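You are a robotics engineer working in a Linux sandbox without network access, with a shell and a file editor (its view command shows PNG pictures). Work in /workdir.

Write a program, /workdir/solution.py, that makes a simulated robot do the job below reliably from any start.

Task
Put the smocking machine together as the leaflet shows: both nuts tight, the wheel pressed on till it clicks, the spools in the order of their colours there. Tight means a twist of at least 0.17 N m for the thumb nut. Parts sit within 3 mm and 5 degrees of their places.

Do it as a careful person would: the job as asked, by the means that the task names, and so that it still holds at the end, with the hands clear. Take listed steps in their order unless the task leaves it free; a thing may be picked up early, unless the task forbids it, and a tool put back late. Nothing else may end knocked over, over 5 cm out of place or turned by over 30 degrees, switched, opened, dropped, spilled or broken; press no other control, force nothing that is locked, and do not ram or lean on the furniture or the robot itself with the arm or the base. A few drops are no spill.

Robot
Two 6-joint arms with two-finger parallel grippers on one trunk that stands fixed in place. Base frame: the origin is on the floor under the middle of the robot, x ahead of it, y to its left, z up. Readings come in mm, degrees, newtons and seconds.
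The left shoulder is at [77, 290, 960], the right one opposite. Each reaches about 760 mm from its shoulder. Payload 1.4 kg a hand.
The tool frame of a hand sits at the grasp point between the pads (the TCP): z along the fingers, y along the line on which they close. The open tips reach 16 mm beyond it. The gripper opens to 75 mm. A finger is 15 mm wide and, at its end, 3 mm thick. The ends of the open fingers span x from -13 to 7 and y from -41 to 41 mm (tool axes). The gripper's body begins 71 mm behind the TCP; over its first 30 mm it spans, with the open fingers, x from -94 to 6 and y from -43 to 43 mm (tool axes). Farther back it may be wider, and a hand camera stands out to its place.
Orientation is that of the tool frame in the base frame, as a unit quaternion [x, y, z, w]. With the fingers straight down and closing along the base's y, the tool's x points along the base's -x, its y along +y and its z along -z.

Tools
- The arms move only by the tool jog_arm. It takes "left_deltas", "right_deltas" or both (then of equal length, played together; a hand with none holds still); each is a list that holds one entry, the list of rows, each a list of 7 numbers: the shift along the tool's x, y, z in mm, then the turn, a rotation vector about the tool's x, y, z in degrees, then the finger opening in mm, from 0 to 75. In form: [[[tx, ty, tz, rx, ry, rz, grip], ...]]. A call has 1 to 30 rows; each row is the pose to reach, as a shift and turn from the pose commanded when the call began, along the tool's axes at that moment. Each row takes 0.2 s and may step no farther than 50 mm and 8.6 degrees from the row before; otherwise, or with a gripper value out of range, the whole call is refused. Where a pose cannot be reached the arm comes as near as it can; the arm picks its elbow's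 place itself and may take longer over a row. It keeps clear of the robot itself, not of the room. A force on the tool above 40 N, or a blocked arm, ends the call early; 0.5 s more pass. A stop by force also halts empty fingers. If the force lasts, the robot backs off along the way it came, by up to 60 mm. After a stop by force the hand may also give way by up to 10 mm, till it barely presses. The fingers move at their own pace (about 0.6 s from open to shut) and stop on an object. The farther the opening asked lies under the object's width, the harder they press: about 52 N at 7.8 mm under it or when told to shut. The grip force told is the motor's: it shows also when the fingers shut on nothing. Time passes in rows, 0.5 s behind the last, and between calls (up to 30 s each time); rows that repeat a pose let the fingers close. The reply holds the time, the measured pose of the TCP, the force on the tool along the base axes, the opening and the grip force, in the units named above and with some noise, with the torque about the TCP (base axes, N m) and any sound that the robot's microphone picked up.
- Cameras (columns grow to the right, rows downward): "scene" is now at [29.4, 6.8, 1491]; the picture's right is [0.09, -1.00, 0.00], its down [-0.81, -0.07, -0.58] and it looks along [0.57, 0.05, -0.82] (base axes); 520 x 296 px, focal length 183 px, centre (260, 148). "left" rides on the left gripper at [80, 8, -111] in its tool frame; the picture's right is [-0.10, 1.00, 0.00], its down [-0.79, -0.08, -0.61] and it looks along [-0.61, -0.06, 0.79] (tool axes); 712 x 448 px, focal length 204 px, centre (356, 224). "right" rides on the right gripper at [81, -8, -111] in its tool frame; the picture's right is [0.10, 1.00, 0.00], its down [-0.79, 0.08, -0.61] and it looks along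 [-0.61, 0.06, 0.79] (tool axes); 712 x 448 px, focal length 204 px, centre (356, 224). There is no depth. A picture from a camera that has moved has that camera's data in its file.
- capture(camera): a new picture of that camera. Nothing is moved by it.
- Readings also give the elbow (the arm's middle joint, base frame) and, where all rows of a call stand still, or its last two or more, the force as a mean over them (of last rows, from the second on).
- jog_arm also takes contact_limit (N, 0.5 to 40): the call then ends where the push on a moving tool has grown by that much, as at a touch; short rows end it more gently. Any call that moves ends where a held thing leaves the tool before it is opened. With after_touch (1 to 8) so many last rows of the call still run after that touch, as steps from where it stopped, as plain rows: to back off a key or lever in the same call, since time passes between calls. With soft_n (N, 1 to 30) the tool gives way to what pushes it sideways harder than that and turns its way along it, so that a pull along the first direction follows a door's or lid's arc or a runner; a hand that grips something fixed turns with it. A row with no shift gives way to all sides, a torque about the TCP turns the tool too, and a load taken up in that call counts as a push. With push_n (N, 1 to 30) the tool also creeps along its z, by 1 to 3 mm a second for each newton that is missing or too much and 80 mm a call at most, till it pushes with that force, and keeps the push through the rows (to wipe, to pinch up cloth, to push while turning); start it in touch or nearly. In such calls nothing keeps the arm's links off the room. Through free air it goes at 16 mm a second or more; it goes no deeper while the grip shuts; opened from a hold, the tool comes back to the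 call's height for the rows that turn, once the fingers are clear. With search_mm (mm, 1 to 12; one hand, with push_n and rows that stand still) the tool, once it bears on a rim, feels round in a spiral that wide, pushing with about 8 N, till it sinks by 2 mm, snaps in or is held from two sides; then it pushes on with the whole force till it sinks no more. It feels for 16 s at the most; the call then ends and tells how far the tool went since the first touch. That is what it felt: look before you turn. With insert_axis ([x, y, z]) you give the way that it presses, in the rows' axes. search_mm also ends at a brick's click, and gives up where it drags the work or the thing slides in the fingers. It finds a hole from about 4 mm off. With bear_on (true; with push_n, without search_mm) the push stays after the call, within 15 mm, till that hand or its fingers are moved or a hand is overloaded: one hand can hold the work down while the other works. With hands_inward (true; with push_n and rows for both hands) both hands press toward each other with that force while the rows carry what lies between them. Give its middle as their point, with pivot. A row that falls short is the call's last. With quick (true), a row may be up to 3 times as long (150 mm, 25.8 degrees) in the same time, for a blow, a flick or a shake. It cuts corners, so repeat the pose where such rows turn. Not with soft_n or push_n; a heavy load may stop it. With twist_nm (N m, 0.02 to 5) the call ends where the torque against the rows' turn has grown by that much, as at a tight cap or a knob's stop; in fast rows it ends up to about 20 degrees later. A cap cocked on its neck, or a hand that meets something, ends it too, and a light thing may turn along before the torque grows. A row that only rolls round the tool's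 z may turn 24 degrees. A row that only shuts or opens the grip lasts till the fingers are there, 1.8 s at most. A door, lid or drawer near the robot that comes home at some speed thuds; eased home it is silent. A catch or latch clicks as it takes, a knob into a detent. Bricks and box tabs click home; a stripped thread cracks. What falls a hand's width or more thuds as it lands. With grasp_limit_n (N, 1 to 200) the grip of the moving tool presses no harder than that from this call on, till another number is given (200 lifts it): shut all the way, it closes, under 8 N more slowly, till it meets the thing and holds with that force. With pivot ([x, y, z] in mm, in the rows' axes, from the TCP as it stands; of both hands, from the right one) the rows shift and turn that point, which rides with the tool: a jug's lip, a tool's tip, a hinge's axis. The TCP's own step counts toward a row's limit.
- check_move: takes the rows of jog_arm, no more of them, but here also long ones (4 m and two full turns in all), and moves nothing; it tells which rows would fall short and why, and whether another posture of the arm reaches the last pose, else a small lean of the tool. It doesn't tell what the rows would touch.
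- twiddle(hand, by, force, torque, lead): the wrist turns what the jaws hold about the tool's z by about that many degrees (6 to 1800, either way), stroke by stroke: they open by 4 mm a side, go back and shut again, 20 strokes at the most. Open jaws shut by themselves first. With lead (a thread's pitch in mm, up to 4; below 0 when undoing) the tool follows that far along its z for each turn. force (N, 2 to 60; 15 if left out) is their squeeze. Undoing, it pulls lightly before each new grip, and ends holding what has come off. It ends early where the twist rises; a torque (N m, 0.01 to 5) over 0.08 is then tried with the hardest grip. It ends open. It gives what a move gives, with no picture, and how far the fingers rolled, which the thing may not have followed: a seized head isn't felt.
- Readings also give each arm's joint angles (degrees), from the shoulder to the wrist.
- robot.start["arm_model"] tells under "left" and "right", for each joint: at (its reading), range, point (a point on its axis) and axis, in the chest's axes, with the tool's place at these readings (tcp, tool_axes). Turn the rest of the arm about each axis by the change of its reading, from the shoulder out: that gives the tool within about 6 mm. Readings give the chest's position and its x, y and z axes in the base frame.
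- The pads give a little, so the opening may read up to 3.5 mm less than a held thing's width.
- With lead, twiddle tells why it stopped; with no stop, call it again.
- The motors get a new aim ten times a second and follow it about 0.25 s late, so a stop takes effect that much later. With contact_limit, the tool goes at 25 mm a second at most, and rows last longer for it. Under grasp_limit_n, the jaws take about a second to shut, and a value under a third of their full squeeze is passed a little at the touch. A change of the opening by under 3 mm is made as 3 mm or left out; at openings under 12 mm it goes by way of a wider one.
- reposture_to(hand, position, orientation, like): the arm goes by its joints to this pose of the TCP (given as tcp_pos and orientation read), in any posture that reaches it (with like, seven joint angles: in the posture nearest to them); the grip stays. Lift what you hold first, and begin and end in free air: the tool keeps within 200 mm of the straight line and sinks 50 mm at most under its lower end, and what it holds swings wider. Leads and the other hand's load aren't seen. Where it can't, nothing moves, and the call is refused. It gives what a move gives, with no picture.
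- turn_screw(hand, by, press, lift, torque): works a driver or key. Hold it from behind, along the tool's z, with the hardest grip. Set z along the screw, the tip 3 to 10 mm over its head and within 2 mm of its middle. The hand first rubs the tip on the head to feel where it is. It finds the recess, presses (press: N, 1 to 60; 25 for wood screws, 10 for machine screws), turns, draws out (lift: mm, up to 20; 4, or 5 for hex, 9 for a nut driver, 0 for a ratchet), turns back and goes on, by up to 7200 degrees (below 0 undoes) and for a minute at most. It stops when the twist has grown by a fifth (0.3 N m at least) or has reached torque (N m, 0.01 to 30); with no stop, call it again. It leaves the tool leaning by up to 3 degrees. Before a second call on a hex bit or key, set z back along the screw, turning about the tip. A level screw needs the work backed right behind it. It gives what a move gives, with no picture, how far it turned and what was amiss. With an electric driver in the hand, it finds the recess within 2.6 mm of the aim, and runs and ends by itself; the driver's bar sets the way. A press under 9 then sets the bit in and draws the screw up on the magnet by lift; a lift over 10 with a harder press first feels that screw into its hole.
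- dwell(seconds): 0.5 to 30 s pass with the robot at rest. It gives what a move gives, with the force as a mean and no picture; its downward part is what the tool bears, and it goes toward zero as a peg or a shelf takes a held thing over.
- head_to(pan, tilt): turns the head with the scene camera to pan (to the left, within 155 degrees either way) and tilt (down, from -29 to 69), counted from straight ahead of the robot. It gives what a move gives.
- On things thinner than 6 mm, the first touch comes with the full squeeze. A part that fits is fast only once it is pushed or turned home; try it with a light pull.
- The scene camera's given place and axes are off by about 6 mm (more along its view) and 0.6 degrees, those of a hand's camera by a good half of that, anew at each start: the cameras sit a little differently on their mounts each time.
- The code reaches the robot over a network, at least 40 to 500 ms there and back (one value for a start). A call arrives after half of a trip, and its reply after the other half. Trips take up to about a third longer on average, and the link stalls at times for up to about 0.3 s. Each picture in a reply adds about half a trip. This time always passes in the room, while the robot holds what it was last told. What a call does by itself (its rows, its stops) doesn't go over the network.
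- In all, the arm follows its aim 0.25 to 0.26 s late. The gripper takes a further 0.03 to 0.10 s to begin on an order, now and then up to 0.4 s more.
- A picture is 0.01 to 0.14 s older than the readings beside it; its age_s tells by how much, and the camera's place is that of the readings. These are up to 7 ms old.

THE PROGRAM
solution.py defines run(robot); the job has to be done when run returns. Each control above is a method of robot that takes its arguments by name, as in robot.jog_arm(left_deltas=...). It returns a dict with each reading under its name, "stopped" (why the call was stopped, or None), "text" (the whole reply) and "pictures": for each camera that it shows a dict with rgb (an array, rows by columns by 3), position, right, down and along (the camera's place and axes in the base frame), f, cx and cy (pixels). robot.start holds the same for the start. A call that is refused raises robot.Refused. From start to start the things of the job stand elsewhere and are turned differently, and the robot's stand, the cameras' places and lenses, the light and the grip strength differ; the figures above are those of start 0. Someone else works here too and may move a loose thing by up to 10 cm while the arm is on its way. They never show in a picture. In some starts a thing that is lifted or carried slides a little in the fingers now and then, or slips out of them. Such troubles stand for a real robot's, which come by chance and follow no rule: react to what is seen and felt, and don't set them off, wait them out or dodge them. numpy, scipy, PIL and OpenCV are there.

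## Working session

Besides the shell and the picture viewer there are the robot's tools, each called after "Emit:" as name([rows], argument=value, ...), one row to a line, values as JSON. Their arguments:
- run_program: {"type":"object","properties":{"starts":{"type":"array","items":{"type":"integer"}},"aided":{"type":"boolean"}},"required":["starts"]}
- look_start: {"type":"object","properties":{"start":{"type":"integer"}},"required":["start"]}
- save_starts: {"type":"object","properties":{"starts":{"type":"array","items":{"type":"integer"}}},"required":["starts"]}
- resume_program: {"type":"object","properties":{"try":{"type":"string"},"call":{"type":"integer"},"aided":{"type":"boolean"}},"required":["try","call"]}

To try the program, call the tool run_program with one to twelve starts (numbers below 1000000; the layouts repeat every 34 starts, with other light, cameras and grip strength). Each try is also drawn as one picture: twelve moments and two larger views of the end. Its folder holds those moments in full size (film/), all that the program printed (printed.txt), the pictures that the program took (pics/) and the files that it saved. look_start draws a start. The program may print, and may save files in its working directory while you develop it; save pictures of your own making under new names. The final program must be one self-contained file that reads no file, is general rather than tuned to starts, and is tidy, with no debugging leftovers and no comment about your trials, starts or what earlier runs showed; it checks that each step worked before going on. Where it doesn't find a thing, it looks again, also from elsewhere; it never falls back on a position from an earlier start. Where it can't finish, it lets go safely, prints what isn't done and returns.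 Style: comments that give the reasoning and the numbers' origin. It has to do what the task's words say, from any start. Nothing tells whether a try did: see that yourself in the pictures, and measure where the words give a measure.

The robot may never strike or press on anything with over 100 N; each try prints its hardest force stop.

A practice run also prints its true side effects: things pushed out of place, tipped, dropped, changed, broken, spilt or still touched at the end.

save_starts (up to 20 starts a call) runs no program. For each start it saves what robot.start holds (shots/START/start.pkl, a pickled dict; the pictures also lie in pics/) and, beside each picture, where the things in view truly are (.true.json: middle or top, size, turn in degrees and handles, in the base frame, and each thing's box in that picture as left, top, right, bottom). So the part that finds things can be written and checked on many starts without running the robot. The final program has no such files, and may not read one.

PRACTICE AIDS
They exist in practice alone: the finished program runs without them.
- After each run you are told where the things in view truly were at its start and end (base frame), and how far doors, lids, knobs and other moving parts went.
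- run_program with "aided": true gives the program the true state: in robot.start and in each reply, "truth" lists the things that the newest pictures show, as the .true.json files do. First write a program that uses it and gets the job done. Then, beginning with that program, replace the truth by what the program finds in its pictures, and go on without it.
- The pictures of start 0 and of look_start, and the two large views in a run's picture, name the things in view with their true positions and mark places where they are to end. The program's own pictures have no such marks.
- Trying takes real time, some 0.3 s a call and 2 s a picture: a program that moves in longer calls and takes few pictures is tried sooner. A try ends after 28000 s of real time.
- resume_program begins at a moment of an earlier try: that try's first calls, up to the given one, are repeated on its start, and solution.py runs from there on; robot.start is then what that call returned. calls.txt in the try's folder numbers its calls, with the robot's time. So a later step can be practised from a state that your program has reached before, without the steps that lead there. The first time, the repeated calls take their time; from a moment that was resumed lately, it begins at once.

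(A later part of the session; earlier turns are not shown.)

```bash
cd /workdir; cat src/a_geom.py src/c_shape.py src/e_view.py
```

```text
import itertools

import cv2
import numpy as np
from scipy.spatial import ConvexHull
from scipy.spatial.transform import Rotation

# ----------------------------------------------------------------------------
# Poses: 4 x 4 matrices, millimetres and degrees
# ----------------------------------------------------------------------------

X, Y, Z = np.eye(3)


def unit(v):
    v = np.asarray(v, float)
    return v / np.maximum(np.linalg.norm(v, axis=-1, keepdims=True), 1e-12)


def norm(v):
    return float(np.linalg.norm(v))


def wrap(angle, period=360.0):
    return (angle + period / 2) % period - period / 2


def rot(axis, degrees=1.0):
    """Rotation matrix of the rotation vector axis * degrees."""
    return cv2.Rodrigues(np.radians(np.asarray(axis, float) * degrees))[0]


def rotvec(R):
    return Rotation.from_matrix(R[:3, :3]).as_rotvec(degrees=True)


def pose(p=(0, 0, 0), R=None):
    T = np.eye(4)
    T[:3, 3] = p
    if R is not None:
        T[:3, :3] = R
    return T


def inv(T):
    return pose(-T[:3, :3].T @ T[:3, 3], T[:3, :3].T)


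def apply(T, points):
    return np.asarray(points, float) @ T[:3, :3].T + T[:3, 3]


def nudge(T, step):
    """T shifted by step[:3] and turned about its own origin by step[3:], both in the outer axes."""
    return pose(T[:3, 3] + step[:3], rot(step[3:]) @ T[:3, :3])


def gap(T, ref):
    """The step that nudges ref to T."""
    return np.r_[T[:3, 3] - ref[:3, 3], rotvec(T[:3, :3] @ ref[:3, :3].T)]


def shifted(T, by):
    return pose(T[:3, 3] + by, T[:3, :3])


def turned(T, about, R):
    """T turned by R round the point `about`."""
    return pose(about + R @ (T[:3, 3] - about), R @ T[:3, :3])


def heading(v):
    return float(np.degrees(np.arctan2(v[1], v[0])))


def angle_between(a, b):
    return float(np.degrees(np.arccos(np.clip(unit(a) @ unit(b), -1, 1))))


def swing(a, b):
    """The smallest rotation that takes direction a to direction b."""
    axis = np.cross(unit(a), unit(b))
    if norm(axis) < 1e-9:
        axis = np.cross(a, X if abs(unit(a)[0]) < 0.9 else Y)
    return rot(unit(axis), angle_between(a, b))
from a_geom import *
# ----------------------------------------------------------------------------
# Shapes: the edges that a camera can see, and convex solids that hide them
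# ----------------------------------------------------------------------------


class Solid:
    """A convex body, kept as its corners and its faces' planes."""

    def __init__(self, corners):
        self.corners = np.asarray(corners, float)
        self.planes = np.unique(ConvexHull(self.corners).equations.round(6), axis=0)
        self.middle = (self.corners.min(0) + self.corners.max(0)) / 2
        self.radius = np.linalg.norm(self.corners - self.middle, axis=1).max()

    def hides(self, points, eye):
        """Which points lie behind this body, seen from eye. It is thinned so as not to hide its own edges."""
        ray = eye - points
        t = np.clip(((self.middle - points) * ray).sum(1) / (ray * ray).sum(1), 0, 1)
        near = np.flatnonzero(((points + t[:, None] * ray - self.middle) ** 2).sum(1) < self.radius ** 2)
        hidden = np.zeros(len(points), bool)
        if len(near):
            height = points[near] @ self.planes[:, :3].T + self.planes[:, 3] + 0.12
            rate = ray[near] @ self.planes[:, :3].T
            t = -height / np.where(np.abs(rate) < 1e-9, 1e-9, rate)
            enter = np.where(rate <= -1e-9, t, 0).max(1).clip(0, None)
            hidden[near] = enter < np.where(rate > -1e-9, t, 1).min(1).clip(None, 1)
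        return hidden

    def distance(self, points):
        """A lower bound of the points' distance from the body; below 0 inside it."""
        return (points @ self.planes[:, :3].T + self.planes[:, 3]).max(1)


def box_corners(lo, hi):
    return np.array(list(itertools.product(*zip(lo, hi))), float)


def circle(centre, axis, radius, count):
    """Points and tangents of a circle round a coordinate axis."""
    u, v = np.roll(axis, 1), np.roll(axis, 2)
    a = (np.arange(count)[:, None] + 0.5) * 2 * np.pi / count
    return centre + radius * (np.cos(a) * u + np.sin(a) * v), np.cos(a) * v - np.sin(a) * u


class Shape:
    """A thing's edges as rows of: point, tangent, length, and a radius where the row is the axis of a round
    side, whose outline depends on the eye."""

    def __init__(self, pitch=1.0):
        self.pitch = pitch
        self.rows = np.zeros((0, 8))
        self.solids = []

    def line(self, a, b, radius=0.0):
        a, b = np.asarray(a, float), np.asarray(b, float)
        count = max(2, int(round(norm(b - a) / self.pitch)))
        t = (np.arange(count)[:, None] + 0.5) / count
        rest = np.tile(np.r_[unit(b - a), norm(b - a) / count, radius], (count, 1))
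        self.rows = np.vstack([self.rows, np.hstack([a + t * (b - a), rest])])

    def loop(self, corners):
        for a, b in zip(corners, np.roll(corners, 1, axis=0)):
            self.line(a, b)

    def rectangle(self, x0, x1, y0, y1, z):
        self.loop([(x0, y0, z), (x1, y0, z), (x1, y1, z), (x0, y1, z)])

    def rim(self, centre, axis, radius):
        count = max(12, int(round(2 * np.pi * radius / self.pitch)))
        rest = np.tile([2 * np.pi * radius / count, 0], (count, 1))
        self.rows = np.vstack([self.rows, np.hstack([*circle(np.asarray(centre), axis, radius, count), rest])])

    def box(self, lo, hi, edges=True):
        corners = box_corners(lo, hi)
        self.solids.append(Solid(corners))
        for a, b in itertools.combinations(corners, 2):
            if edges and np.count_nonzero(a - b) == 1:
                self.line(a, b)

    def prism(self, outline, y0, y1):
        """The edges of an outline in x and z, drawn out along y."""
        for y in (y0, y1):
            self.loop([(x, y, z) for x, z in outline])
        for x, z in outline:
            self.line((x, y0, z), (x, y1, z))

    def rod(self, centre, axis, radius, start, end, rims=(True, True)):
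        ends = [np.asarray(centre) + axis * start, np.asarray(centre) + axis * end]
        self.solids.append(Solid(np.vstack([circle(e, axis, radius, 16)[0] for e in ends])))
        self.line(*ends, radius)
        self.line(*ends, -radius)
        for e, drawn in zip(ends, rims):
            if drawn:
                self.rim(e, axis, radius)

    def edges(self, eye):
        """Points, tangents and lengths of all edges for an eye in the shape's frame, hidden ones too."""
        point, tangent, radius = self.rows[:, :3], self.rows[:, 3:6], self.rows[:, 7:]
        out = eye - point
        out -= tangent * (out * tangent).sum(1, keepdims=True)
        sine = np.clip(np.abs(radius) / np.maximum(np.linalg.norm(out, axis=1, keepdims=True), 1e-6), 0, 1)
        out = unit(out)
        point = point + radius * np.sqrt(1 - sine ** 2) * np.cross(tangent, out) + np.abs(radius) * sine * out
        return point, tangent, self.rows[:, 6]

    def hides(self, points, eye):
        hidden = np.zeros(len(points), bool)
        for solid in self.solids:
            hidden |= solid.hides(points, eye)
        return hidden

    def corners(self):
        return np.vstack([s.corners for s in self.solids])
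from c_shape import *
# ----------------------------------------------------------------------------
# Pictures, and fitting shapes to their edges
# ----------------------------------------------------------------------------

DIRECTIONS = 12  # bins of edge direction in the maps for coarse searches


def sample(image, uv):
    uv = uv.astype(np.float32)
    return cv2.remap(image, uv[..., 0], uv[..., 1], cv2.INTER_LINEAR, borderMode=cv2.BORDER_REPLICATE)


class View:
    """A picture, its camera's pose (axes: right, down, along) and the (shape, pose) pairs that ride with it."""

    def __init__(self, picture):
        self.rgb = np.asarray(picture["rgb"], np.uint8)
        axes = np.array([picture["right"], picture["down"], picture["along"]], float).T
        self.told = pose(picture["position"], Rotation.from_matrix(axes).as_matrix())
        self.T = self.told.copy()
        self.f = float(picture["f"])
        self.centre = np.array([picture["cx"], picture["cy"]]) - 0.5  # pixel indices count from a pixel's middle
        self.size = np.array(self.rgb.shape[1::-1])
        self.riders = []
        # Brightness and two colour differences, the latter weighted up since shading hardly changes them.
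        # The 25 keeps the grain of black areas down.
        smooth = cv2.GaussianBlur(self.rgb.astype(np.float32), (0, 0), 0.6)
        mix = np.float32([[0.3, 1.2, 0.5], [0.5, -1.2, 0.5], [0.2, 0, -1.0]])
        self.plain, self.tone = smooth @ mix, np.log(smooth + 25) @ mix
        self.maps = {}

    def project(self, points, T=None):
        """Pixels and depths of points in the base frame, for the camera at T."""
        local = apply(inv(self.T if T is None else T), points)
        return self.centre + self.f * local[..., :2] / np.maximum(local[..., 2:], 1e-3), local[..., 2]

    def rays(self, uv):
        uv = (np.asarray(uv, float) - self.centre) / self.f
        return unit(np.concatenate([uv, np.ones_like(uv[..., :1])], -1) @ self.T[:3, :3].T)

    def on_level(self, uv, z):
        ray = self.rays(uv)
        return self.T[:3, 3] + ray * (z - self.T[2, 3]) / np.minimum(ray[..., 2:], -1e-3)

    def inside(self, uv, border=3):
        return ((uv >= border) & (uv <= self.size - 1 - border)).all(-1)

    def hidden(self, points, things):
        """Which points are behind the things, or behind what rides with the camera."""
        hidden = np.zeros(len(points), bool)
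        for shape, T in list(things) + [(s, self.T @ T) for s, T in self.riders]:
            rest = np.flatnonzero(~hidden)
            back = inv(T)
            hidden[rest] = shape.hides(apply(back, points[rest]), apply(back, self.T[:3, 3]))
        return hidden

    def edges(self, things, others=()):
        """The visible edge points of things (base frame), their tangents, and their lengths in pixels."""
        parts = []
        for shape, T in things:
            point, tangent, length = shape.edges(apply(inv(T), self.T[:3, 3]))
            parts.append(np.c_[apply(T, point), tangent @ T[:3, :3].T, length])
        rows = np.vstack(parts)
        uv, depth = self.project(rows[:, :3])
        pixels = np.linalg.norm(self.project(rows[:, :3] + rows[:, 3:6] * rows[:, 6:])[0] - uv, axis=1)
        # About one point for every 1.5 pixels of edge is all that the picture can tell apart.
        keep = (depth > 20) & self.inside(uv) & (np.diff(np.floor(np.cumsum(pixels.clip(0, 1.5)) / 1.5), prepend=0) > 0)
        rows, pixels = rows[keep], pixels[keep].clip(1.5, 4)
        keep = ~self.hidden(rows[:, :3], list(things) + list(others))
        return rows[keep, :3], rows[keep, 3:6], pixels[keep]

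    def normals(self, points, tangents):
        uv = self.project(points)[0]
        along = unit(self.project(points + tangents * 0.1)[0] - uv)
        return uv, np.stack([-along[..., 1], along[..., 0]], -1)

    def peaks(self, uv, normal, reach):
        """The picture's steps along each normal: offsets to a fraction of a pixel, and strengths from 0 to 1."""
        offsets = np.arange(-reach - 1, reach + 1.01, 0.5)
        line = uv[:, None] + normal[:, None] * offsets[:, None]
        along = normal[:, None, ::-1] * [1, -1]
        profile = sum(sample(self.plain, line + along * k) for k in (-1, 0, 1)) / 3
        step = np.linalg.norm(profile[:, 2:] - profile[:, :-2], axis=2)
        left, mid, right = step[:, :-2], step[:, 1:-1], step[:, 2:]
        top = (mid > left) & (mid >= right)
        offset = offsets[2:-2] + 0.25 * top * (right - left) / np.maximum(2 * mid - left - right, 1e-6)
        # A step is located in the plain values, where blur leaves it in place, but weighed against the
        # brightness round it, so that it counts alike in light and shade.
        mid = mid / (profile[:, 2:-2, 0] + 25)
        return offset, top * mid ** 2 / (mid ** 2 + 0.05 ** 2)

    def edge_maps(self, blur):
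        """For each direction, how near a pixel is to an edge that runs so, less what chance gives there."""
        if blur not in self.maps:
            gx, gy = (cv2.Sobel(self.tone, cv2.CV_32F, *d, scale=1 / 8) for d in ((1, 0), (0, 1)))
            xx, xy, yy = (gx * gx).sum(2), (gx * gy).sum(2), (gy * gy).sum(2)
            across = 0.5 * np.arctan2(2 * xy, xx - yy)
            power = xx + yy
            strength = power / (power + 0.03 ** 2 + 1.5 * cv2.GaussianBlur(power, (0, 0), 2))
            maps = []
            for k in range(DIRECTIONS):
                m = strength * np.maximum(np.cos(2 * (across - k * np.pi / DIRECTIONS)), 0) ** 3
                m = cv2.GaussianBlur(m.astype(np.float32), (0, 0), blur) * np.sqrt(1 + blur ** 2)
                maps.append(m - 0.7 * cv2.GaussianBlur(m, (0, 0), 3 * blur + 2))
            self.maps[blur] = np.array(maps, np.float32)
        return self.maps[blur]

    def match(self, points, tangents, weights, blur):
        """Coarse scores of many sets of edge points (last two axes: point, xyz) at once."""
        uv, normal = self.normals(points, tangents)
        k = np.round(np.arctan2(normal[..., 1], normal[..., 0]) * DIRECTIONS / np.pi).astype(int) % DIRECTIONS
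        at = np.round(uv).clip(0, self.size - 1).astype(int)
        return (self.edge_maps(blur)[k, at[..., 1], at[..., 0]] * self.inside(uv)) @ weights


def edge_equations(view, points, tangents, weights, origin, spread):
    """Normal equations for a small move (mm, and degrees about origin) that lays the points on the picture's
    edges, looked for within about `spread` pixels; and the length of edge that is found already."""
    if len(points) == 0:
        return np.zeros((6, 6)), np.zeros(6), 0.0
    uv, normal = view.normals(points, tangents)
    offset, strength = view.peaks(uv, normal, np.ceil(2.5 * spread))
    fit = strength * np.exp(-0.5 * (offset / spread) ** 2)
    best = fit.argmax(1)[:, None]
    miss, fit = np.take_along_axis(offset, best, 1)[:, 0], np.take_along_axis(fit, best, 1)[:, 0]
    depth = view.project(points)[1][:, None]
    slope = np.c_[view.f * normal, -(normal * (uv - view.centre)).sum(1)] / depth @ view.T[:3, :3].T
    J = np.c_[slope, np.radians(np.cross(points - origin, slope))]
    # Errors along an edge go together over some 8 pixels, and are about half the spread.
    w = fit * weights / 8 / (0.5 * spread) ** 2
    return J.T @ (J * w[:, None]), J.T @ (w * miss), float(fit @ weights)


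def belief(shift, turn, R=None):
    """The information matrix of a pose known to these deviations (mm, degrees) along the axes R."""
    axes = np.kron(np.eye(2), np.eye(3) if R is None else R[:3, :3])
    return axes @ np.diag(np.r_[np.ones(3) * shift, np.ones(3) * turn] ** -2.0) @ axes.T


class Fit:
    """A fitted pose, its information matrix, and how many of the pixels of edge in view were found."""

    def __init__(self, T, information, found, visible):
        self.T, self.information, self.found, self.visible = T, information, found, visible
        self.share = found / max(visible, 1.0)


def fit_thing(views, shape, start, prior, information, others=(), spreads=(3, 2, 1.4, 1, 0.8)):
    """The pose of shape that agrees best with the views and with the prior pose."""
    T = start
    for spread in spreads:
        seen = [(v, *v.edges([(shape, T)], others)) for v in views]
        back = inv(T)
        for _ in range(3):
            move = T @ back
            H, g, found = information.copy(), information @ gap(prior, T), 0.0
            for view, points, tangents, weights in seen:
                h, b, f = edge_equations(view, apply(move, points), tangents @ move[:3, :3].T, weights, T[:3, 3], spread)
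                H, g, found = H + h, g + b, found + f
            T = nudge(T, np.linalg.solve(H, g))
    return Fit(T, H, found, sum(s[3].sum() for s in seen))


def fit_camera(view, things, start, prior, information, others=(), spreads=(4, 2.5, 1.5, 1, 0.8)):
    """Sets the view's pose so that it agrees best with the standing things and with the prior pose."""
    view.T = start
    for spread in spreads:
        points, tangents, weights = view.edges(things, others)
        for _ in range(3):
            h, b, found = edge_equations(view, points, tangents, weights, view.T[:3, 3], spread)
            view.T = nudge(view.T, np.linalg.solve(information + h, information @ gap(prior, view.T) - b))
    return Fit(view.T, information + h, found, weights.sum())
```

```bash
cd /workdir; cat dev/util.py dev/models.py; cat v.py; cat tab.py
```

```text
import sys,json,glob,pickle,os
sys.path.insert(0,'/workdir/src'); sys.path.insert(0,'/workdir')
from e_view import *
np.set_printoptions(precision=2,suppress=True,linewidth=170)
def loadpic(f):
    d=json.load(open(f[:-4]+'.json')); d['rgb']=cv2.imread(f)[...,::-1].copy(); return d
def load(f): return View(loadpic(f))
def overlay(v,things,sc=3,crop=None,others=(),around=None,color=(0,255,255)):
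    im=cv2.resize(v.rgb[...,::-1],None,fx=sc,fy=sc,interpolation=cv2.INTER_CUBIC)
    if things:
        p,t,w=v.edges(things,others); uv=(v.project(p)[0]+0.5)*sc-0.5
        for a in np.round(uv).astype(int): im[a[1],a[0]]=color
    if around is not None:
        c=v.project(np.array(around[0],float))[0]; r=around[1]
        x0=int(np.clip(c[0]-r,0,v.size[0]-2*r));y0=int(np.clip(c[1]-r,0,v.size[1]-2*r)); crop=(x0,y0,x0+2*r,y0+2*r)
    if crop: im=im[int(crop[1]*sc):int(crop[3]*sc),int(crop[0]*sc):int(crop[2]*sc)]
    return np.ascontiguousarray(im[::-1,::-1] if v.size[0]==712 else im)
def sheet(ims,cols,out='/tmp/a.png'):
    H=max(i.shape[0] for i in ims);W=max(i.shape[1] for i in ims)
    R=-(-len(ims)//cols); M=np.zeros((R*H,cols*W,3),np.uint8)
    for k,i in enumerate(ims): M[k//cols*H:k//cols*H+i.shape[0],k%cols*W:k%cols*W+i.shape[1]]=i
    cv2.imwrite(out,M)
def label(im,t):
    im=np.ascontiguousarray(im); cv2.putText(im,str(t),(3,14),0,.5,(0,0,0),3); cv2.putText(im,str(t),(3,14),0,.5,(0,255,255),1); return im
def ortho(v,o,e1,e2,r1,r2,sc=5,grid=10):
    """picture on the plane o+a*e1+b*e2; a to the right, b up"""
    a=np.arange(r1[0],r1[1],1/sc); b=np.arange(r2[1],r2[0],-1/sc)
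    P=np.array(o,float)+a[None,:,None]*np.array(e1)+b[:,None,None]*np.array(e2)
    uv=v.project(P)[0].astype('f4')
    im=cv2.remap(v.rgb[...,::-1].copy(),uv[...,0],uv[...,1],cv2.INTER_CUBIC)
    if grid:
        for g in np.arange(np.ceil(r1[0]/grid)*grid,r1[1],grid):
            i=int(round((g-r1[0])*sc)); im[::4,min(i,im.shape[1]-1)]=(255,255,0); cv2.putText(im,'%d'%g,(i+1,im.shape[0]-3),0,.35,(0,255,255))
        for g in np.arange(np.ceil(r2[0]/grid)*grid,r2[1],grid):
            i=int(round((r2[1]-g)*sc)); im[min(i,im.shape[0]-1),::4]=(255,255,0); cv2.putText(im,'%d'%g,(1,i-2),0,.35,(0,255,255))
    return im
def rough_rider(v,h,w=75):
    s=1 if h=='left' else -1
    CAM=pose((80.5,8*s,-110),Rotation.from_matrix(np.array([[-.0975*s,.995,0],[-.787,-.077*s,-.612],[-.609,-.06*s,.791]]).T).as_matrix())
    g=Shape()
    for k in (1,-1):
        g.solids.append(Solid([(x,k*(w/2+y),z) for x,y,z in [(9,-1,18),(-14,-1,18),(9,5,18),(-14,5,18),(10,-1,-75),(-90,-1,-75),(10,28,-60),(-90,28,-75),(10,28,-80)]]))
    g.box((-94,-48,-200),(0,48,-68),False)
    v.riders=[(g,inv(CAM))]
    return CAM
def coarse_cam(v,things,turn=7,step=1.0,blur=3,others=(),top=4,shift=8):
    p,t,w=v.edges(things,others)
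    k=max(1,len(p)//400); p,t,w=p[::k],t[::k],w[::k]
    g=np.arange(-turn,turn+.01,step); W=np.array(list(itertools.product(g,g,g)))
    W=W[np.linalg.norm(W,axis=1)<=turn]
    Rs=Rotation.from_rotvec(W,degrees=True).as_matrix()
    c=v.T[:3,3]
    sc=np.concatenate([v.match((p-c)@R+c,t@R,w,blur) for R in np.array_split(Rs,max(1,len(Rs)//200))])
    out=[];T0=v.T.copy()
    for i in np.argsort(-sc):
        if all(norm(W[i]-W[j])>2.5*step for j in out): out.append(i)
        if len(out)==top: break
    fits=[fit_camera(v,things,nudge(T0,np.r_[0,0,0,W[i]]),T0,belief(shift,5),others,spreads=(6,4,2.5,1.5,1,.8)) for i in out]
    f=max(fits,key=lambda f:f.found); v.T=f.T
    return f
from ba import *
from types import SimpleNamespace as NS
P=dict(zb=763.,bx=70.,by=100.,sy=84.,sw=6.5,sx=25.,sl=25.5,px=-48.,pp=40.,pr=2.25,pz=787.,mx0=-184.,mx1=124.,my=394.,zm=749.,
 rx0=10.,rx1=90.,ry0=180.,ry1=320.,rz=757.,cl=25.,cw=6.,ct=815.,cs=6.5,cb=775.,stx=16.,str=3.,stz=836.,dwx=-16.,dwr=3.,dwz=822.,
 ky=82.,kw=5.,kx0=-12.,kx1=82.,kz=767.,fl=72.,fr=12.5,jr=5.,jl=94.,er=3.5,el=113.,rlz=767.,
 wx0=-154.,wx1=-94.,wy0=-340.,wy1=-300.,wz=756.,wr=22.,ww=8.,wcz=773.,wcx=-124.,gr=2.,gz=759.,
 bl=11.,bw=9.5,bi=6.5,bc=6.,bh=14.,bct=13.,tl=25.,tw=7.5,th=9.,hx=16.,hr=3.5,sr=12.,sh=30.,sb=3.5,sf=2.,sc=10.5,nr=12.,nh=14.,nd=8.,nc=8.,nb=3.)
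P.update(zb=765,zm=750,sy=85,sw=6.2,sx=25,sl=25.2,px=-47,pr=2.1,mx0=-185,mx1=125,my=395,rz=761,ct=817.5,cs=6.3,cb=778.5,stx=16.5,str=2.8,dwx=-16.5,dwr=2.8,dwz=825,ky=83,kw=5.5,kx0=-13.5,kx1=83.5,kz=767,fl=73,fr=12.7,jr=5.9,jd=98,wx0=-155,wx1=-95,wz=759,gr=2.1,gz=761.5,bi=7,hx=16.5,hr=3.1,sb=3,sf=1.5,sc=11,nb=2.9,nc=7,nd=8.4,bct=14)
def fixed(p):
    s=Rec(2.5)
    s.box((-p.bx,-p.by,p.zm),(p.bx,p.by,p.zb))
    for k in (1,-1): s.rectangle(p.sx-p.sl,p.sx+p.sl,k*p.sy-p.sw,k*p.sy+p.sw,p.zb)
    s.rectangle(p.mx0,p.mx1,-p.my,p.my,p.zm)
    s.box((p.rx0,p.ry0,p.zm),(p.rx1,p.ry1,p.rz))
    for k in (1,-1): s.box((p.kx0,-250+k*p.ky-p.kw,p.zm),(p.kx1,-250+k*p.ky+p.kw,p.kz))
    s.box((p.wx0,p.wy0,p.zm),(p.wx1,p.wy1,p.wz))
    s.pitch=1
    for k in range(-2,3):
        s.rod((p.px,k*p.pp,0),Z,p.pr,p.zb,p.pz,(False,True)); s.rod((-130,200+50*k,0),Z,p.gr,p.zm,p.gz,(False,True))
    return s
def cheek(p):
    s=Rec(); ct,cb=p.ct-751,p.cb-751
    s.prism([(-p.cl,0),(p.cl,0),(p.cl,ct),(p.cs,ct),(p.cs,cb),(-p.cs,cb),(-p.cs,ct),(-p.cl,ct)],-p.cw,p.cw)
    s.box((-p.cl,-p.cw,0),(-p.cs,p.cw,ct),False); s.box((p.cs,-p.cw,0),(p.cl,p.cw,ct),False); s.box((-p.cl,-p.cw,0),(p.cl,p.cw,cb),False)
    s.rod((p.stx,0,0),Z,p.str,ct,p.stz-751); s.rod((p.dwx,0,0),Z,p.dwr,ct,p.dwz-751)
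    return s
def roller(p,drive):
    s=Rec(1.5); s.rod((0,0,0),Y,p.fr,-p.fl,p.fl); s.rod((0,0,0),Y,p.jr,p.fl,p.jl,(False,True)); s.rod((0,0,0),Y,p.jr,-(p.jd if drive else p.jl),-p.fl,(True,False))
    if drive: s.rod((0,0,0),Y,p.er,-p.el,-p.jd,(True,False))
    return s
def wheel(p):
    s=Rec(); s.rod((0,0,0),Y,p.wr,-p.ww,p.ww); return s
def block(p):
    s=Rec(.7); s.box((-p.bl,p.bi,0),(p.bl,p.bw,p.bh)); s.box((-p.bl,-p.bw,0),(p.bl,-p.bi,p.bh)); s.box((-p.bc,-p.bi,0),(p.bc,p.bi,p.bct)); return s
def strap(p):
    s=Rec(.7); s.box((-p.tl,-p.tw,0),(p.tl,p.tw,p.th))
    for k in (1,-1): s.rim((k*p.hx,0,p.th),Z,p.hr); s.rim((k*p.hx,0,0),Z,p.hr)
    return s
def spool(p):
    s=Rec(.7); s.rod((0,0,0),Z,p.sr,0,p.sf); s.rod((0,0,0),Z,p.sr,p.sh-p.sf,p.sh); s.rod((0,0,0),Z,p.sc,p.sf,p.sh-p.sf,(False,False)); s.rim((0,0,p.sh),Z,p.sb); s.rim((0,0,0),Z,p.sb); return s
def nut(p):
    s=Rec(.7); s.rod((0,0,0),Z,p.nr,p.nh-p.nd,p.nh); s.rod((0,0,0),Z,p.nc,0,p.nh-p.nd,(True,False)); s.rim((0,0,p.nh),Z,p.nb); s.rim((0,0,0),Z,p.nb); return s
def truth(s):
    T={}
    for c in ('scene','left','right'):
        for t in json.load(open(f'/workdir/shots/{s%34}/pics/000_{c}.true.json'))['things']: T[(t['name'],tuple(t['centre']))]=t
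    return list(T.values())
def basepose(s):
    c=[t for t in truth(s) if t['name']=='top roller'][0]['centre']; return pose((c[0]-70,c[1]+250,0))
def builder(starts,P):
    tr={s:truth(s) for s in starts}; Bs={s:basepose(s) for s in starts}; extra=[]
    for s in starts:
        for i,t in enumerate(tr[s]):
            if t['name'].split()[-1] in ('block','strap','spool','nut') and t['tilt']==0:
                for a in 'xy'+('r' if t['name'].split()[-1] in ('block','strap') else ''):
                    P.setdefault(f'_{s}_{i}{a}',0.); extra.append(f'_{s}_{i}{a}')
    def build(P):
        p=NS(**P); sh=dict(fixed=fixed(p),cheek=cheek(p),dr=roller(p,1),tr=roller(p,0),wheel=wheel(p),block=block(p),strap=strap(p),spool=spool(p),nut=nut(p)); W={}
        for s in starts:
            B=Bs[s]; th=[(sh['fixed'],B),(sh['cheek'],B@pose((50,215,751))),(sh['cheek'],B@pose((50,285,751))),(sh['dr'],B@pose((0,-250,p.rlz))),(sh['tr'],B@pose((70,-250,p.rlz))),(sh['wheel'],B@pose((p.wcx,-320,p.wcz)))]
            for i,t in enumerate(tr[s]):
                n=t['name'].split()[-1]
                if n in ('block','strap','spool','nut') and t['tilt']==0:
                    k=f'_{s}_{i}'; th.append((sh[n],pose((t['centre'][0]+P[k+'x'],t['centre'][1]+P[k+'y'],t['foot_top_z'][0]),rot(Z,t['yaw']+90+P.get(k+'r',0)))))
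            W[s]=th
        return W
    return build,extra
import sys,cv2,numpy as np
# v.py out scale file[:x0,y0,x1,y1] ...   (hand pictures are shown upright)
out=sys.argv[1]; sc=float(sys.argv[2]); ims=[]
cols=None
for a in sys.argv[3:]:
    if a.startswith('c='): cols=int(a[2:]); continue
    f,*c=a.split(':')
    im=cv2.imread(f)
    if im.shape[1]==712: im=im[::-1,::-1]
    if c:
        x0,y0,x1,y1=map(int,c[0].split(',')); im=im[y0:y1,x0:x1]
    ims.append(cv2.resize(im,None,fx=sc,fy=sc,interpolation=cv2.INTER_CUBIC))
cols=cols or (1 if len(ims)==1 else 2)
H=max(i.shape[0] for i in ims);W=max(i.shape[1] for i in ims)
R=-(-len(ims)//cols); M=np.zeros((R*H,cols*W,3),np.uint8)
for k,i in enumerate(ims): M[k//cols*H:k//cols*H+i.shape[0],k%cols*W:k%cols*W+i.shape[1]]=i
cv2.imwrite(out,M)
import json,sys,pickle
for s in range(34):
    try:
        T={}
        for c in ('scene','left','right'):
            for t in json.load(open(f'shots/{s}/pics/000_{c}.true.json'))['things']:
                T[(t['name'],tuple(t['centre']))]=t
    except Exception as e: continue
    print('==',s,len(T))
    out={}
    for (n,c),t in T.items():
        out.setdefault(n,[]).append('(%d,%d,%d y%d%s)'%(*c,t['yaw'],' T%d'%t['tilt'] if t['tilt'] and 'roller' not in n and 'wheel' not in n else ''))
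    print('; '.join(n.split()[-1][:5]+' '+''.join(v) for n,v in out.items()))
```

```bash
cd /workdir; python tab.py | cut -c1-520; cat dev/t10.py; cat dev/t9.py | head -60
```

```text
== 0 16
cheek (560,185,793 y-90)(560,115,793 y-90); block (504,254,756 y25)(422,226,756 y157); strap (343,-80,753 y135)(398,-201,753 y-159); rolle (510,-360,767 y180); rolle (580,-350,767 y180); spool (388,75,764 y-25)(475,334,751 y-8 T90)(576,40,764 y97)(351,222,764 y149)(561,240,764 y-17); nut (469,-250,756 y-95)(365,-371,756 y-153); wheel (386,-420,773 y180)
== 1 16
cheek (510,285,793 y-90)(510,215,793 y-90); block (435,275,756 y103)(330,470,747 y126); strap (298,40,753 y103)(353,-104,753 y147); rolle (460,-260,767 y180); rolle (530,-250,767 y180); spool (330,200,764 y-90)(400,427,755 y174)(444,171,764 y173)(458,391,764 y-108)(308,292,764 y-147); nut (347,-198,756 y102)(262,-271,751 y63 T45); wheel (336,-320,773 y180)
== 2 16
cheek (610,285,793 y-90)(610,215,793 y-90); block (545,328,756 y47)(448,389,756 y112); strap (376,326,753 y-58)(631,131,753 y110); rolle (560,-260,767 y180); rolle (630,-250,767 y180); spool (475,135,764 y88)(472,248,764 y-20)(558,129,764 y-116)(533,376,764 y95)(491,362,764 y-61); nut (447,-118,756 y-69)(390,-392,756 y-175); wheel (436,-320,773 y180)
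== 3 16
cheek (560,235,793 y-90)(560,165,793 y-90); block (483,358,752 y-178 T35)(358,384,747 y-150); strap (342,-46,753 y104)(465,86,753 y-54); rolle (510,-310,767 y180); rolle (580,-300,767 y180); spool (404,-143,764 y65)(501,223,764 y179)(528,101,764 y-129)(436,252,764 y-113)(379,266,764 y8); nut (447,-247,756 y12)(344,-176,756 y-150); wheel (386,-370,773 y180)
== 4 16
cheek (560,185,793 y-90)(560,115,793 y-90); block (357,290,756 y-54)(365,247,756 y163); strap (330,158,753 y-13)(451,41,753 y-73); rolle (510,-360,767 y180); rolle (580,-350,767 y180); spool (377,36,764 y-20)(490,331,751 y-1 T90)(587,64,764 y154)(489,202,764 y-89)(380,150,764 y-90); nut (401,-237,756 y-176)(625,-343,756 y66); wheel (386,-420,773 y180)
== 5 16
cheek (460,285,793 y-90)(460,215,793 y-90); block (391,482,747 y-169)(382,428,747 y-91); strap (228,280,753 y115)(392,151,753 y19); rolle (410,-260,767 y180); rolle (480,-250,767 y180); spool (487,130,764 y111)(324,288,764 y104)(334,142,764 y-57)(357,350,764 y-79)(443,357,764 y107); nut (357,-157,756 y102)(221,-21,756 y-161); wheel (286,-320,773 y180)
== 6 16
cheek (510,235,793 y-90)(510,165,793 y-90); block (515,372,747 y74)(486,320,756 y2); strap (311,-11,753 y151)(410,110,753 y-90); rolle (460,-310,767 y180); rolle (530,-300,767 y180); spool (330,150,764 y-90)(362,303,764 y-113)(475,108,764 y123)(376,378,751 y-175 T90)(364,406,755 y-111); nut (355,-114,756 y168)(292,-71,756 y113); wheel (336,-370,773 y180)
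== 7 16
cheek (510,185,793 y-90)(510,115,793 y-90); block (389,179,756 y-164)(510,270,756 y30); strap (255,134,744 y-17)(373,61,753 y-20); rolle (460,-360,767 y180); rolle (530,-350,767 y180); spool (510,34,764 y101)(384,280,764 y41)(330,50,764 y-90)(306,203,764 y-90)(410,222,764 y-76); nut (360,-255,756 y-135)(313,-181,756 y-173); wheel (336,-420,773 y180)
== 8 16
cheek (510,335,793 y-90)(510,265,793 y-90); block (439,366,756 y2)(366,342,756 y149); strap (299,105,753 y-146)(350,-8,753 y-76); rolle (460,-210,767 y180); rolle (530,-200,767 y180); spool (521,185,764 y-35)(450,418,764 y-69)(330,200,764 y-90)(304,336,764 y-63)(389,443,764 y-116); nut (358,-92,756 y-81)(262,-296,751 y117 T45); wheel (336,-270,773 y180)
== 9 16
cheek (510,285,793 y-90)(510,215,793 y-90); block (494,389,756 y-121)(376,450,747 y-41); strap (248,354,744 y180)(437,198,753 y-25); rolle (460,-260,767 y180); rolle (530,-250,767 y180); spool (334,174,764 y83)(445,274,764 y145)(539,128,764 y-87)(402,350,764 y-64)(307,303,764 y141); nut (321,-58,756 y-61)(300,-230,756 y-94); wheel (336,-320,773 y180)
== 10 16
cheek (460,235,793 y-90)(460,165,793 y-90); block (441,360,751 y-80 T35)(386,208,756 y76); strap (191,-7,744 y-10)(371,-210,753 y169); rolle (410,-310,767 y180); rolle (480,-300,767 y180); spool (404,118,764 y-129)(375,377,755 y92)(285,-108,764 y-7)(270,345,764 y-2)(324,431,755 y-43); nut (318,-253,756 y5)(234,-115,756 y36); wheel (287,-370,773 y180)
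== 11 16
cheek (510,285,793 y-90)(510,215,793 y-90); block (422,475,747 y132)(369,295,756 y151); strap (295,-33,753 y97)(466,143,753 y-13); rolle (460,-260,767 y180); rolle (530,-250,767 y180); spool (447,207,764 y149)(347,421,751 y-2 T90)(376,208,764 y2)(411,366,764 y-41)(310,271,764 y77); nut (332,-72,756 y18)(277,-140,756 y-29); wheel (336,-320,773 y180)
== 12 16
cheek (560,235,793 y-90)(560,165,793 y-90); block (525,390,747 y-2)(563,286,756 y-16); strap (303,124,747 y171 T90)(442,132,753 y88); rolle (510,-310,767 y180); rolle (580,-300,767 y180); spool (475,91,764 y132)(491,321,764 y50)(582,107,764 y19)(406,446,755 y-17)(497,274,764 y-173); nut (398,-180,756 y28)(638,-309,756 y57); wheel (386,-370,773 y180)
== 13 16
cheek (510,235,793 y-90)(510,165,793 y-90); block (500,333,756 y-40)(403,361,747 y-94); strap (258,313,751 y-103 T14)(399,139,753 y31); rolle (460,-310,767 y180); rolle (530,-300,767 y180); spool (437,87,764 y-164)(399,223,764 y128)(503,99,764 y104)(427,287,764 y110)(441,346,764 y42); nut (417,-238,756 y110)(319,-150,756 y129); wheel (337,-370,773 y180)
== 14 16
cheek (560,235,793 y-90)(560,165,793 y-90); block (438,384,747 y-137)(486,292,756 y-76); strap (348,-113,753 y-99)(564,95,753 y-20); rolle (510,-310,767 y180); rolle (580,-300,767 y180); spool (419,145,764 y140)(422,338,764 y-126)(466,155,764 y-156)(414,254,764 y93)(519,405,755 y150); nut (448,-187,756 y-159)(343,1,756 y171); wheel (387,-370,773 y180)
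== 15 16
cheek (560,235,793 y-90)(560,165,793 y-90); block (540,345,756 y33)(373,286,756 y-125); strap (351,-56,753 y-28)(430,136,753 y86); rolle (510,-310,767 y180); rolle (580,-300,767 y180); spool (532,78,764 y101)(567,284,764 y108)(458,89,764 y-128)(493,365,755 y-123)(453,285,764 y27); nut (446,-195,756 y-66)(670,-280,747 y-128 T180); wheel (386,-370,773 y180)
== 16 16
cheek (460,285,793 y-90)(460,215,793 y-90); block (426,355,756 y123)(301,251,756 y156); strap (240,327,753 y38)(360,160,753 y-90); rolle (410,-260,767 y180); rolle (480,-250,767 y180); spool (280,200,764 y-90)(398,477,755 y59)(280,150,764 y-90)(337,481,755 y-145)(364,326,764 y-93); nut (331,-168,756 y-169)(360,-369,756 y31); wheel (286,-320,773 y180)
== 17 16
cheek (460,335,793 y-90)(460,265,793 y-90); block (318,442,756 y-176)(326,342,756 y100); strap (527,403,753 y56)(361,248,753 y-135); rolle (410,-210,767 y180); rolle (480,-200,767 y180); spool (445,214,764 y23)(453,421,764 y100)(390,194,764 y175)(392,507,755 y-110)(253,416,764 y167); nut (337,-151,756 y-50)(197,154,747 y-53); wheel (286,-270,773 y180)
== 18 16
cheek (510,185,793 y-90)(510,115,793 y-90); block (501,243,756 y-100)(460,309,751 y-36 T34); strap (286,30,753 y-139)(430,108,753 y-45); rolle (460,-360,767 y180); rolle (530,-350,767 y180); spool (347,48,764 y85)(379,229,764 y103)(489,60,764 y-69)(370,182,764 y115)(412,283,764 y57); nut (351,-211,756 y96)(323,-513,752 y-4 T90); wheel (336,-420,773 y180)
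== 19 16
cheek (510,135,793 y-90)(510,65,793 y-90); block (376,164,756 y-6)(433,214,756 y-114); strap (288,162,753 y-37)(446,16,753 y-15); rolle (460,-410,767 y180); rolle (530,-400,767 y180); spool (515,-7,764 y110)(354,248,764 y-139)(344,-230,764 y25)(478,186,764 y-164)(434,132,764 y146); nut (344,-290,756 y151)(345,-563,752 y-1 T90); wheel (336,-470,773 y180)
== 20 16
cheek (610,285,793 y-90)(610,215,793 y-90); block (431,393,756 y-137)(547,334,756 y-104); strap (417,-70,753 y20)(544,206,753 y121); rolle (560,-260,767 y180); rolle (630,-250,767 y180); spool (455,163,764 y145)(535,397,764 y120)(602,133,764 y81)(438,328,764 y143)(550,268,764 y140); nut (472,-135,756 y-62)(477,-233,756 y-172); wheel (437,-320,773 y180)
== 21 16
cheek (610,135,793 y-90)(610,65,793 y-90); block (472,200,756 y50)(401,216,756 y18); strap (351,100,747 y11 T90)(525,-12,753 y-6); rolle (560,-410,767 y180); rolle (630,-400,767 y180); spool (620,14,764 y96)(553,292,755 y32)(430,0,764 y-90)(580,210,764 y-110)(542,341,755 y-122); nut (506,-359,756 y-169)(512,-563,752 y-177 T90); wheel (436,-470,773 y180)
== 22 16
cheek (510,285,793 y-90)(510,215,793 y-90); block (322,391,756 y163)(406,465,747 y-120); strap (315,126,753 y-3)(330,-77,753 y-8); rolle (460,-260,767 y180); rolle (530,-250,767 y180); spool (330,200,764 y-90)(515,383,764 y-25)(456,150,764 y117)(419,391,764 y15)(518,333,764 y66); nut (381,-189,756 y58)(289,-61,756 y-172); wheel (336,-320,773 y180)
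== 23 16
cheek (610,285,793 y-90)(610,215,793 y-90); block (548,353,756 y64)(473,288,756 y-110); strap (375,387,753 y105)(504,173,753 y-91); rolle (560,-260,767 y180); rolle (630,-250,767 y180); spool (587,146,764 y-40)(492,331,764 y128)(449,162,764 y21)(458,424,751 y179 T90)(505,422,751 y0 T90); nut (506,-194,756 y151)(407,-381,756 y-20); wheel (436,-320,773 y180)
== 24 16
cheek (560,335,793 y-90)(560,265,793 y-90); block (436,545,747 y152)(413,344,756 y139); strap (483,197,753 y36); rolle (510,-210,767 y180); rolle (580,-200,767 y180); spool (578,193,764 y133)(430,430,764 y140)(409,244,764 y104)(522,530,755 y-123)(530,437,764 y-179); nut (377,-64,756 y127)(324,-243,756 y119); wheel (386,-270,773 y180); board (480,50,753 y-90)
== 25 16
cheek (610,285,793 y-90)(610,215,793 y-90); block (423,326,756 y167)(523,463,747 y-160); strap (660,331,753 y-2)(586,161,753 y58); rolle (560,-260,767 y180); rolle (630,-250,767 y180); spool (430,200,764 y-90)(485,392,764 y-93)(488,170,764 y174)(444,475,755 y-41)(466,273,764 y52); nut (424,-121,756 y12)(701,-313,752 y-94 T90); wheel (436,-320,773 y180)
== 26 16
cheek (460,285,793 y-90)(460,215,793 y-90); block (408,413,751 y153 T34)(409,472,747 y-162); strap (203,230,747 y-177 T90)(483,131,753 y-108); rolle (410,-260,767 y180); rolle (480,-250,767 y180); spool (296,156,764 y-36)(262,399,764 y-145)(360,178,764 y-134)(316,251,764 y-6)(325,385,764 y27); nut (276,-93,756 y94)(257,-9,756 y-159); wheel (286,-320,773 y180)
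== 27 16
cheek (560,235,793 y-90)(560,165,793 y-90); block (570,288,756 y-125)(437,220,756 y-157); strap (333,140,753 y151)(511,99,753 y65); rolle (510,-310,767 y180); rolle (580,-300,767 y180); spool (429,151,764 y-3)(483,210,764 y12)(380,100,764 y-90)(439,298,764 y156)(392,374,755 y75); nut (409,-132,756 y85)(438,-280,756 y111); wheel (386,-370,773 y180)
== 28 16
cheek (560,185,793 y-90)(560,115,793 y-90); block (388,253,756 y-51)(394,297,756 y-133); strap (523,47,753 y180); rolle (510,-360,767 y180); rolle (580,-350,767 y180); spool (380,100,764 y-90)(547,233,764 y138)(380,50,764 y-90)(567,329,755 y-5)(484,156,764 y-48); nut (413,-181,756 y106)(297,-88,747 y111); wheel (386,-420,773 y180); board (480,-100,753 y-90)
== 29 16
cheek (460,235,793 y-90)(460,165,793 y-90); block (314,243,756 y-53)(398,301,756 y10); strap (522,285,753 y134)(485,94,753 y168); rolle (410,-310,767 y180); rolle (480,-300,767 y180); spool (397,126,764 y-43)(257,302,764 y0)(307,113,764 y15)(268,389,755 y2)(350,283,764 y-178); nut (289,-249,756 y-136)(266,-40,756 y-105); wheel (286,-370,773 y180)
== 30 16
cheek (510,285,793 y-90)(510,215,793 y-90); block (467,366,756 y-66)(505,383,756 y-89); strap (254,-19,747 y-11 T90)(480,143,753 y41); rolle (460,-260,767 y180); rolle (530,-250,767 y180); spool (330,200,764 y-90)(327,398,764 y144)(402,150,764 y-91)(386,294,764 y-78)(404,432,755 y151); nut (323,-189,756 y99)(257,44,747 y-33); wheel (337,-320,773 y180)
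== 31 16
cheek (460,235,793 y-90)(460,165,793 y-90); block (254,343,756 y24)(391,435,747 y-63); strap (249,-75,753 y-88)(460,98,753 y-42); rolle (410,-310,767 y180); rolle (480,-300,767 y180); spool (328,129,764 y94)(406,372,751 y-178 T90)(368,151,764 y-68)(309,318,764 y-139)(402,226,764 y5); nut (284,-246,756 y0)(230,-268,756 y-72); wheel (286,-370,773 y180)
== 32 16
cheek (610,285,793 y-90)(610,215,793 y-90); block (616,339,756 y53)(475,373,756 y139); strap (382,415,750 y154 T13)(572,146,753 y-69); rolle (560,-260,767 y180); rolle (630,-250,767 y180); spool (443,208,764 y-40)(464,480,755 y39)(460,139,764 y-180)(586,418,755 y176)(552,295,764 y-39); nut (514,-208,756 y-29)(497,-374,756 y-81); wheel (437,-320,773 y180)
== 33 16
cheek (510,135,793 y-90)(510,65,793 y-90); block (340,309,747 y151)(513,184,756 y157); strap (292,-241,753 y-101)(379,46,753 y17); rolle (460,-410,767 y180); rolle (530,-400,767 y180); spool (514,-2,764 y85)(366,224,764 y-146)(407,-286,764 y-168)(425,318,755 y-18)(307,98,764 y-3); nut (331,-353,756 y-96)(303,-530,756 y29); wheel (336,-470,773 y180)
from util import *
from explib import ik,fk,SGN,rz,ry,rx
from scipy.optimize import least_squares
D=pickle.load(open('/tmp/D.pkl','rb'))
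def FK(h,q): return pose(*fk(h,q))
def jac(h,q):
    T=FK(h,q); return np.array([gap(FK(h,q+e*.01),T)/.01 for e in np.eye(6)]).T
for (s,h),d in D.items():
    CAM=np.mean([inv(e['T'])@e['told'] for e in d],0); CAM[:3,:3]=Rotation.from_matrix(CAM[:3,:3]).as_matrix()
    print(s,h)
    for e in d:
        if e['share']<.6: continue
        q=ik(h,*(lambda T:(T[:3,3],T[:3,:3]))(e['told']@inv(CAM))); T=e['cam']@inv(CAM); qt=ik(h,T[:3,3],T[:3,:3])
        if qt is None: continue
        print(q.round(0),'dq',(qt-q).round(2),'s',e['s'].round(0).astype(int),'tcp',gap(T,e['told']@inv(CAM))[:3].round(1))
from models import *
from explib import ik,fk,SGN
from scipy.optimize import least_squares
P,V5,V7=pickle.load(open('/tmp/P1.8.pkl','rb'))
import e_view
def data(run,start,V):
    build,extra=builder([start],P); Rec.counts=[];Rec.i=0; W=build(P)[start]
    L=pickle.load(open(f'runs/{run}/log.pkl','rb')); D={'left':[],'right':[]}; last=None; prevq={}; sg={}
    vs=[v for k,v in sorted(V.items()) if not k.startswith('000')]
    for tag,r in L:
        if tag in('jog','dwell'):
            last=r
            for h in D:
                q=np.delete(r[h+'_joint angles'],2)
                if h in prevq: sg[h]=np.clip(sg.get(h,0)+(q-prevq[h])/0.3,-1,1)
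                prevq[h]=q
        if tag=='cap':
            for h,pc in r['pictures'].items():
                if h=='scene': continue
                v=[v for v in vs if np.allclose(v.told[:3,3],pc['position']) and v.hand==h][0]
                f=fit_camera(v,W,v.T,v.told,belief(10,5),spreads=(1.5,1,.8))
                T=pose(last[h+'_tcp_pos'],Rotation.from_quat(last[h+'_orientation']).as_matrix())
                D[h].append(dict(q=prevq[h],s=sg.get(h,np.zeros(6)),T=T,told=v.told,cam=v.T,I=f.information,share=f.share,F=last[h+'_mean force'] if h+'_mean force' in last else None))
    return D
D={(7,h):d for h,d in data('007_start7',7,V7).items()}; D.update({(5,h):d for h,d in data('006_start5',5,V5).items()})
pickle.dump(D,open('/tmp/D.pkl','wb'))
```

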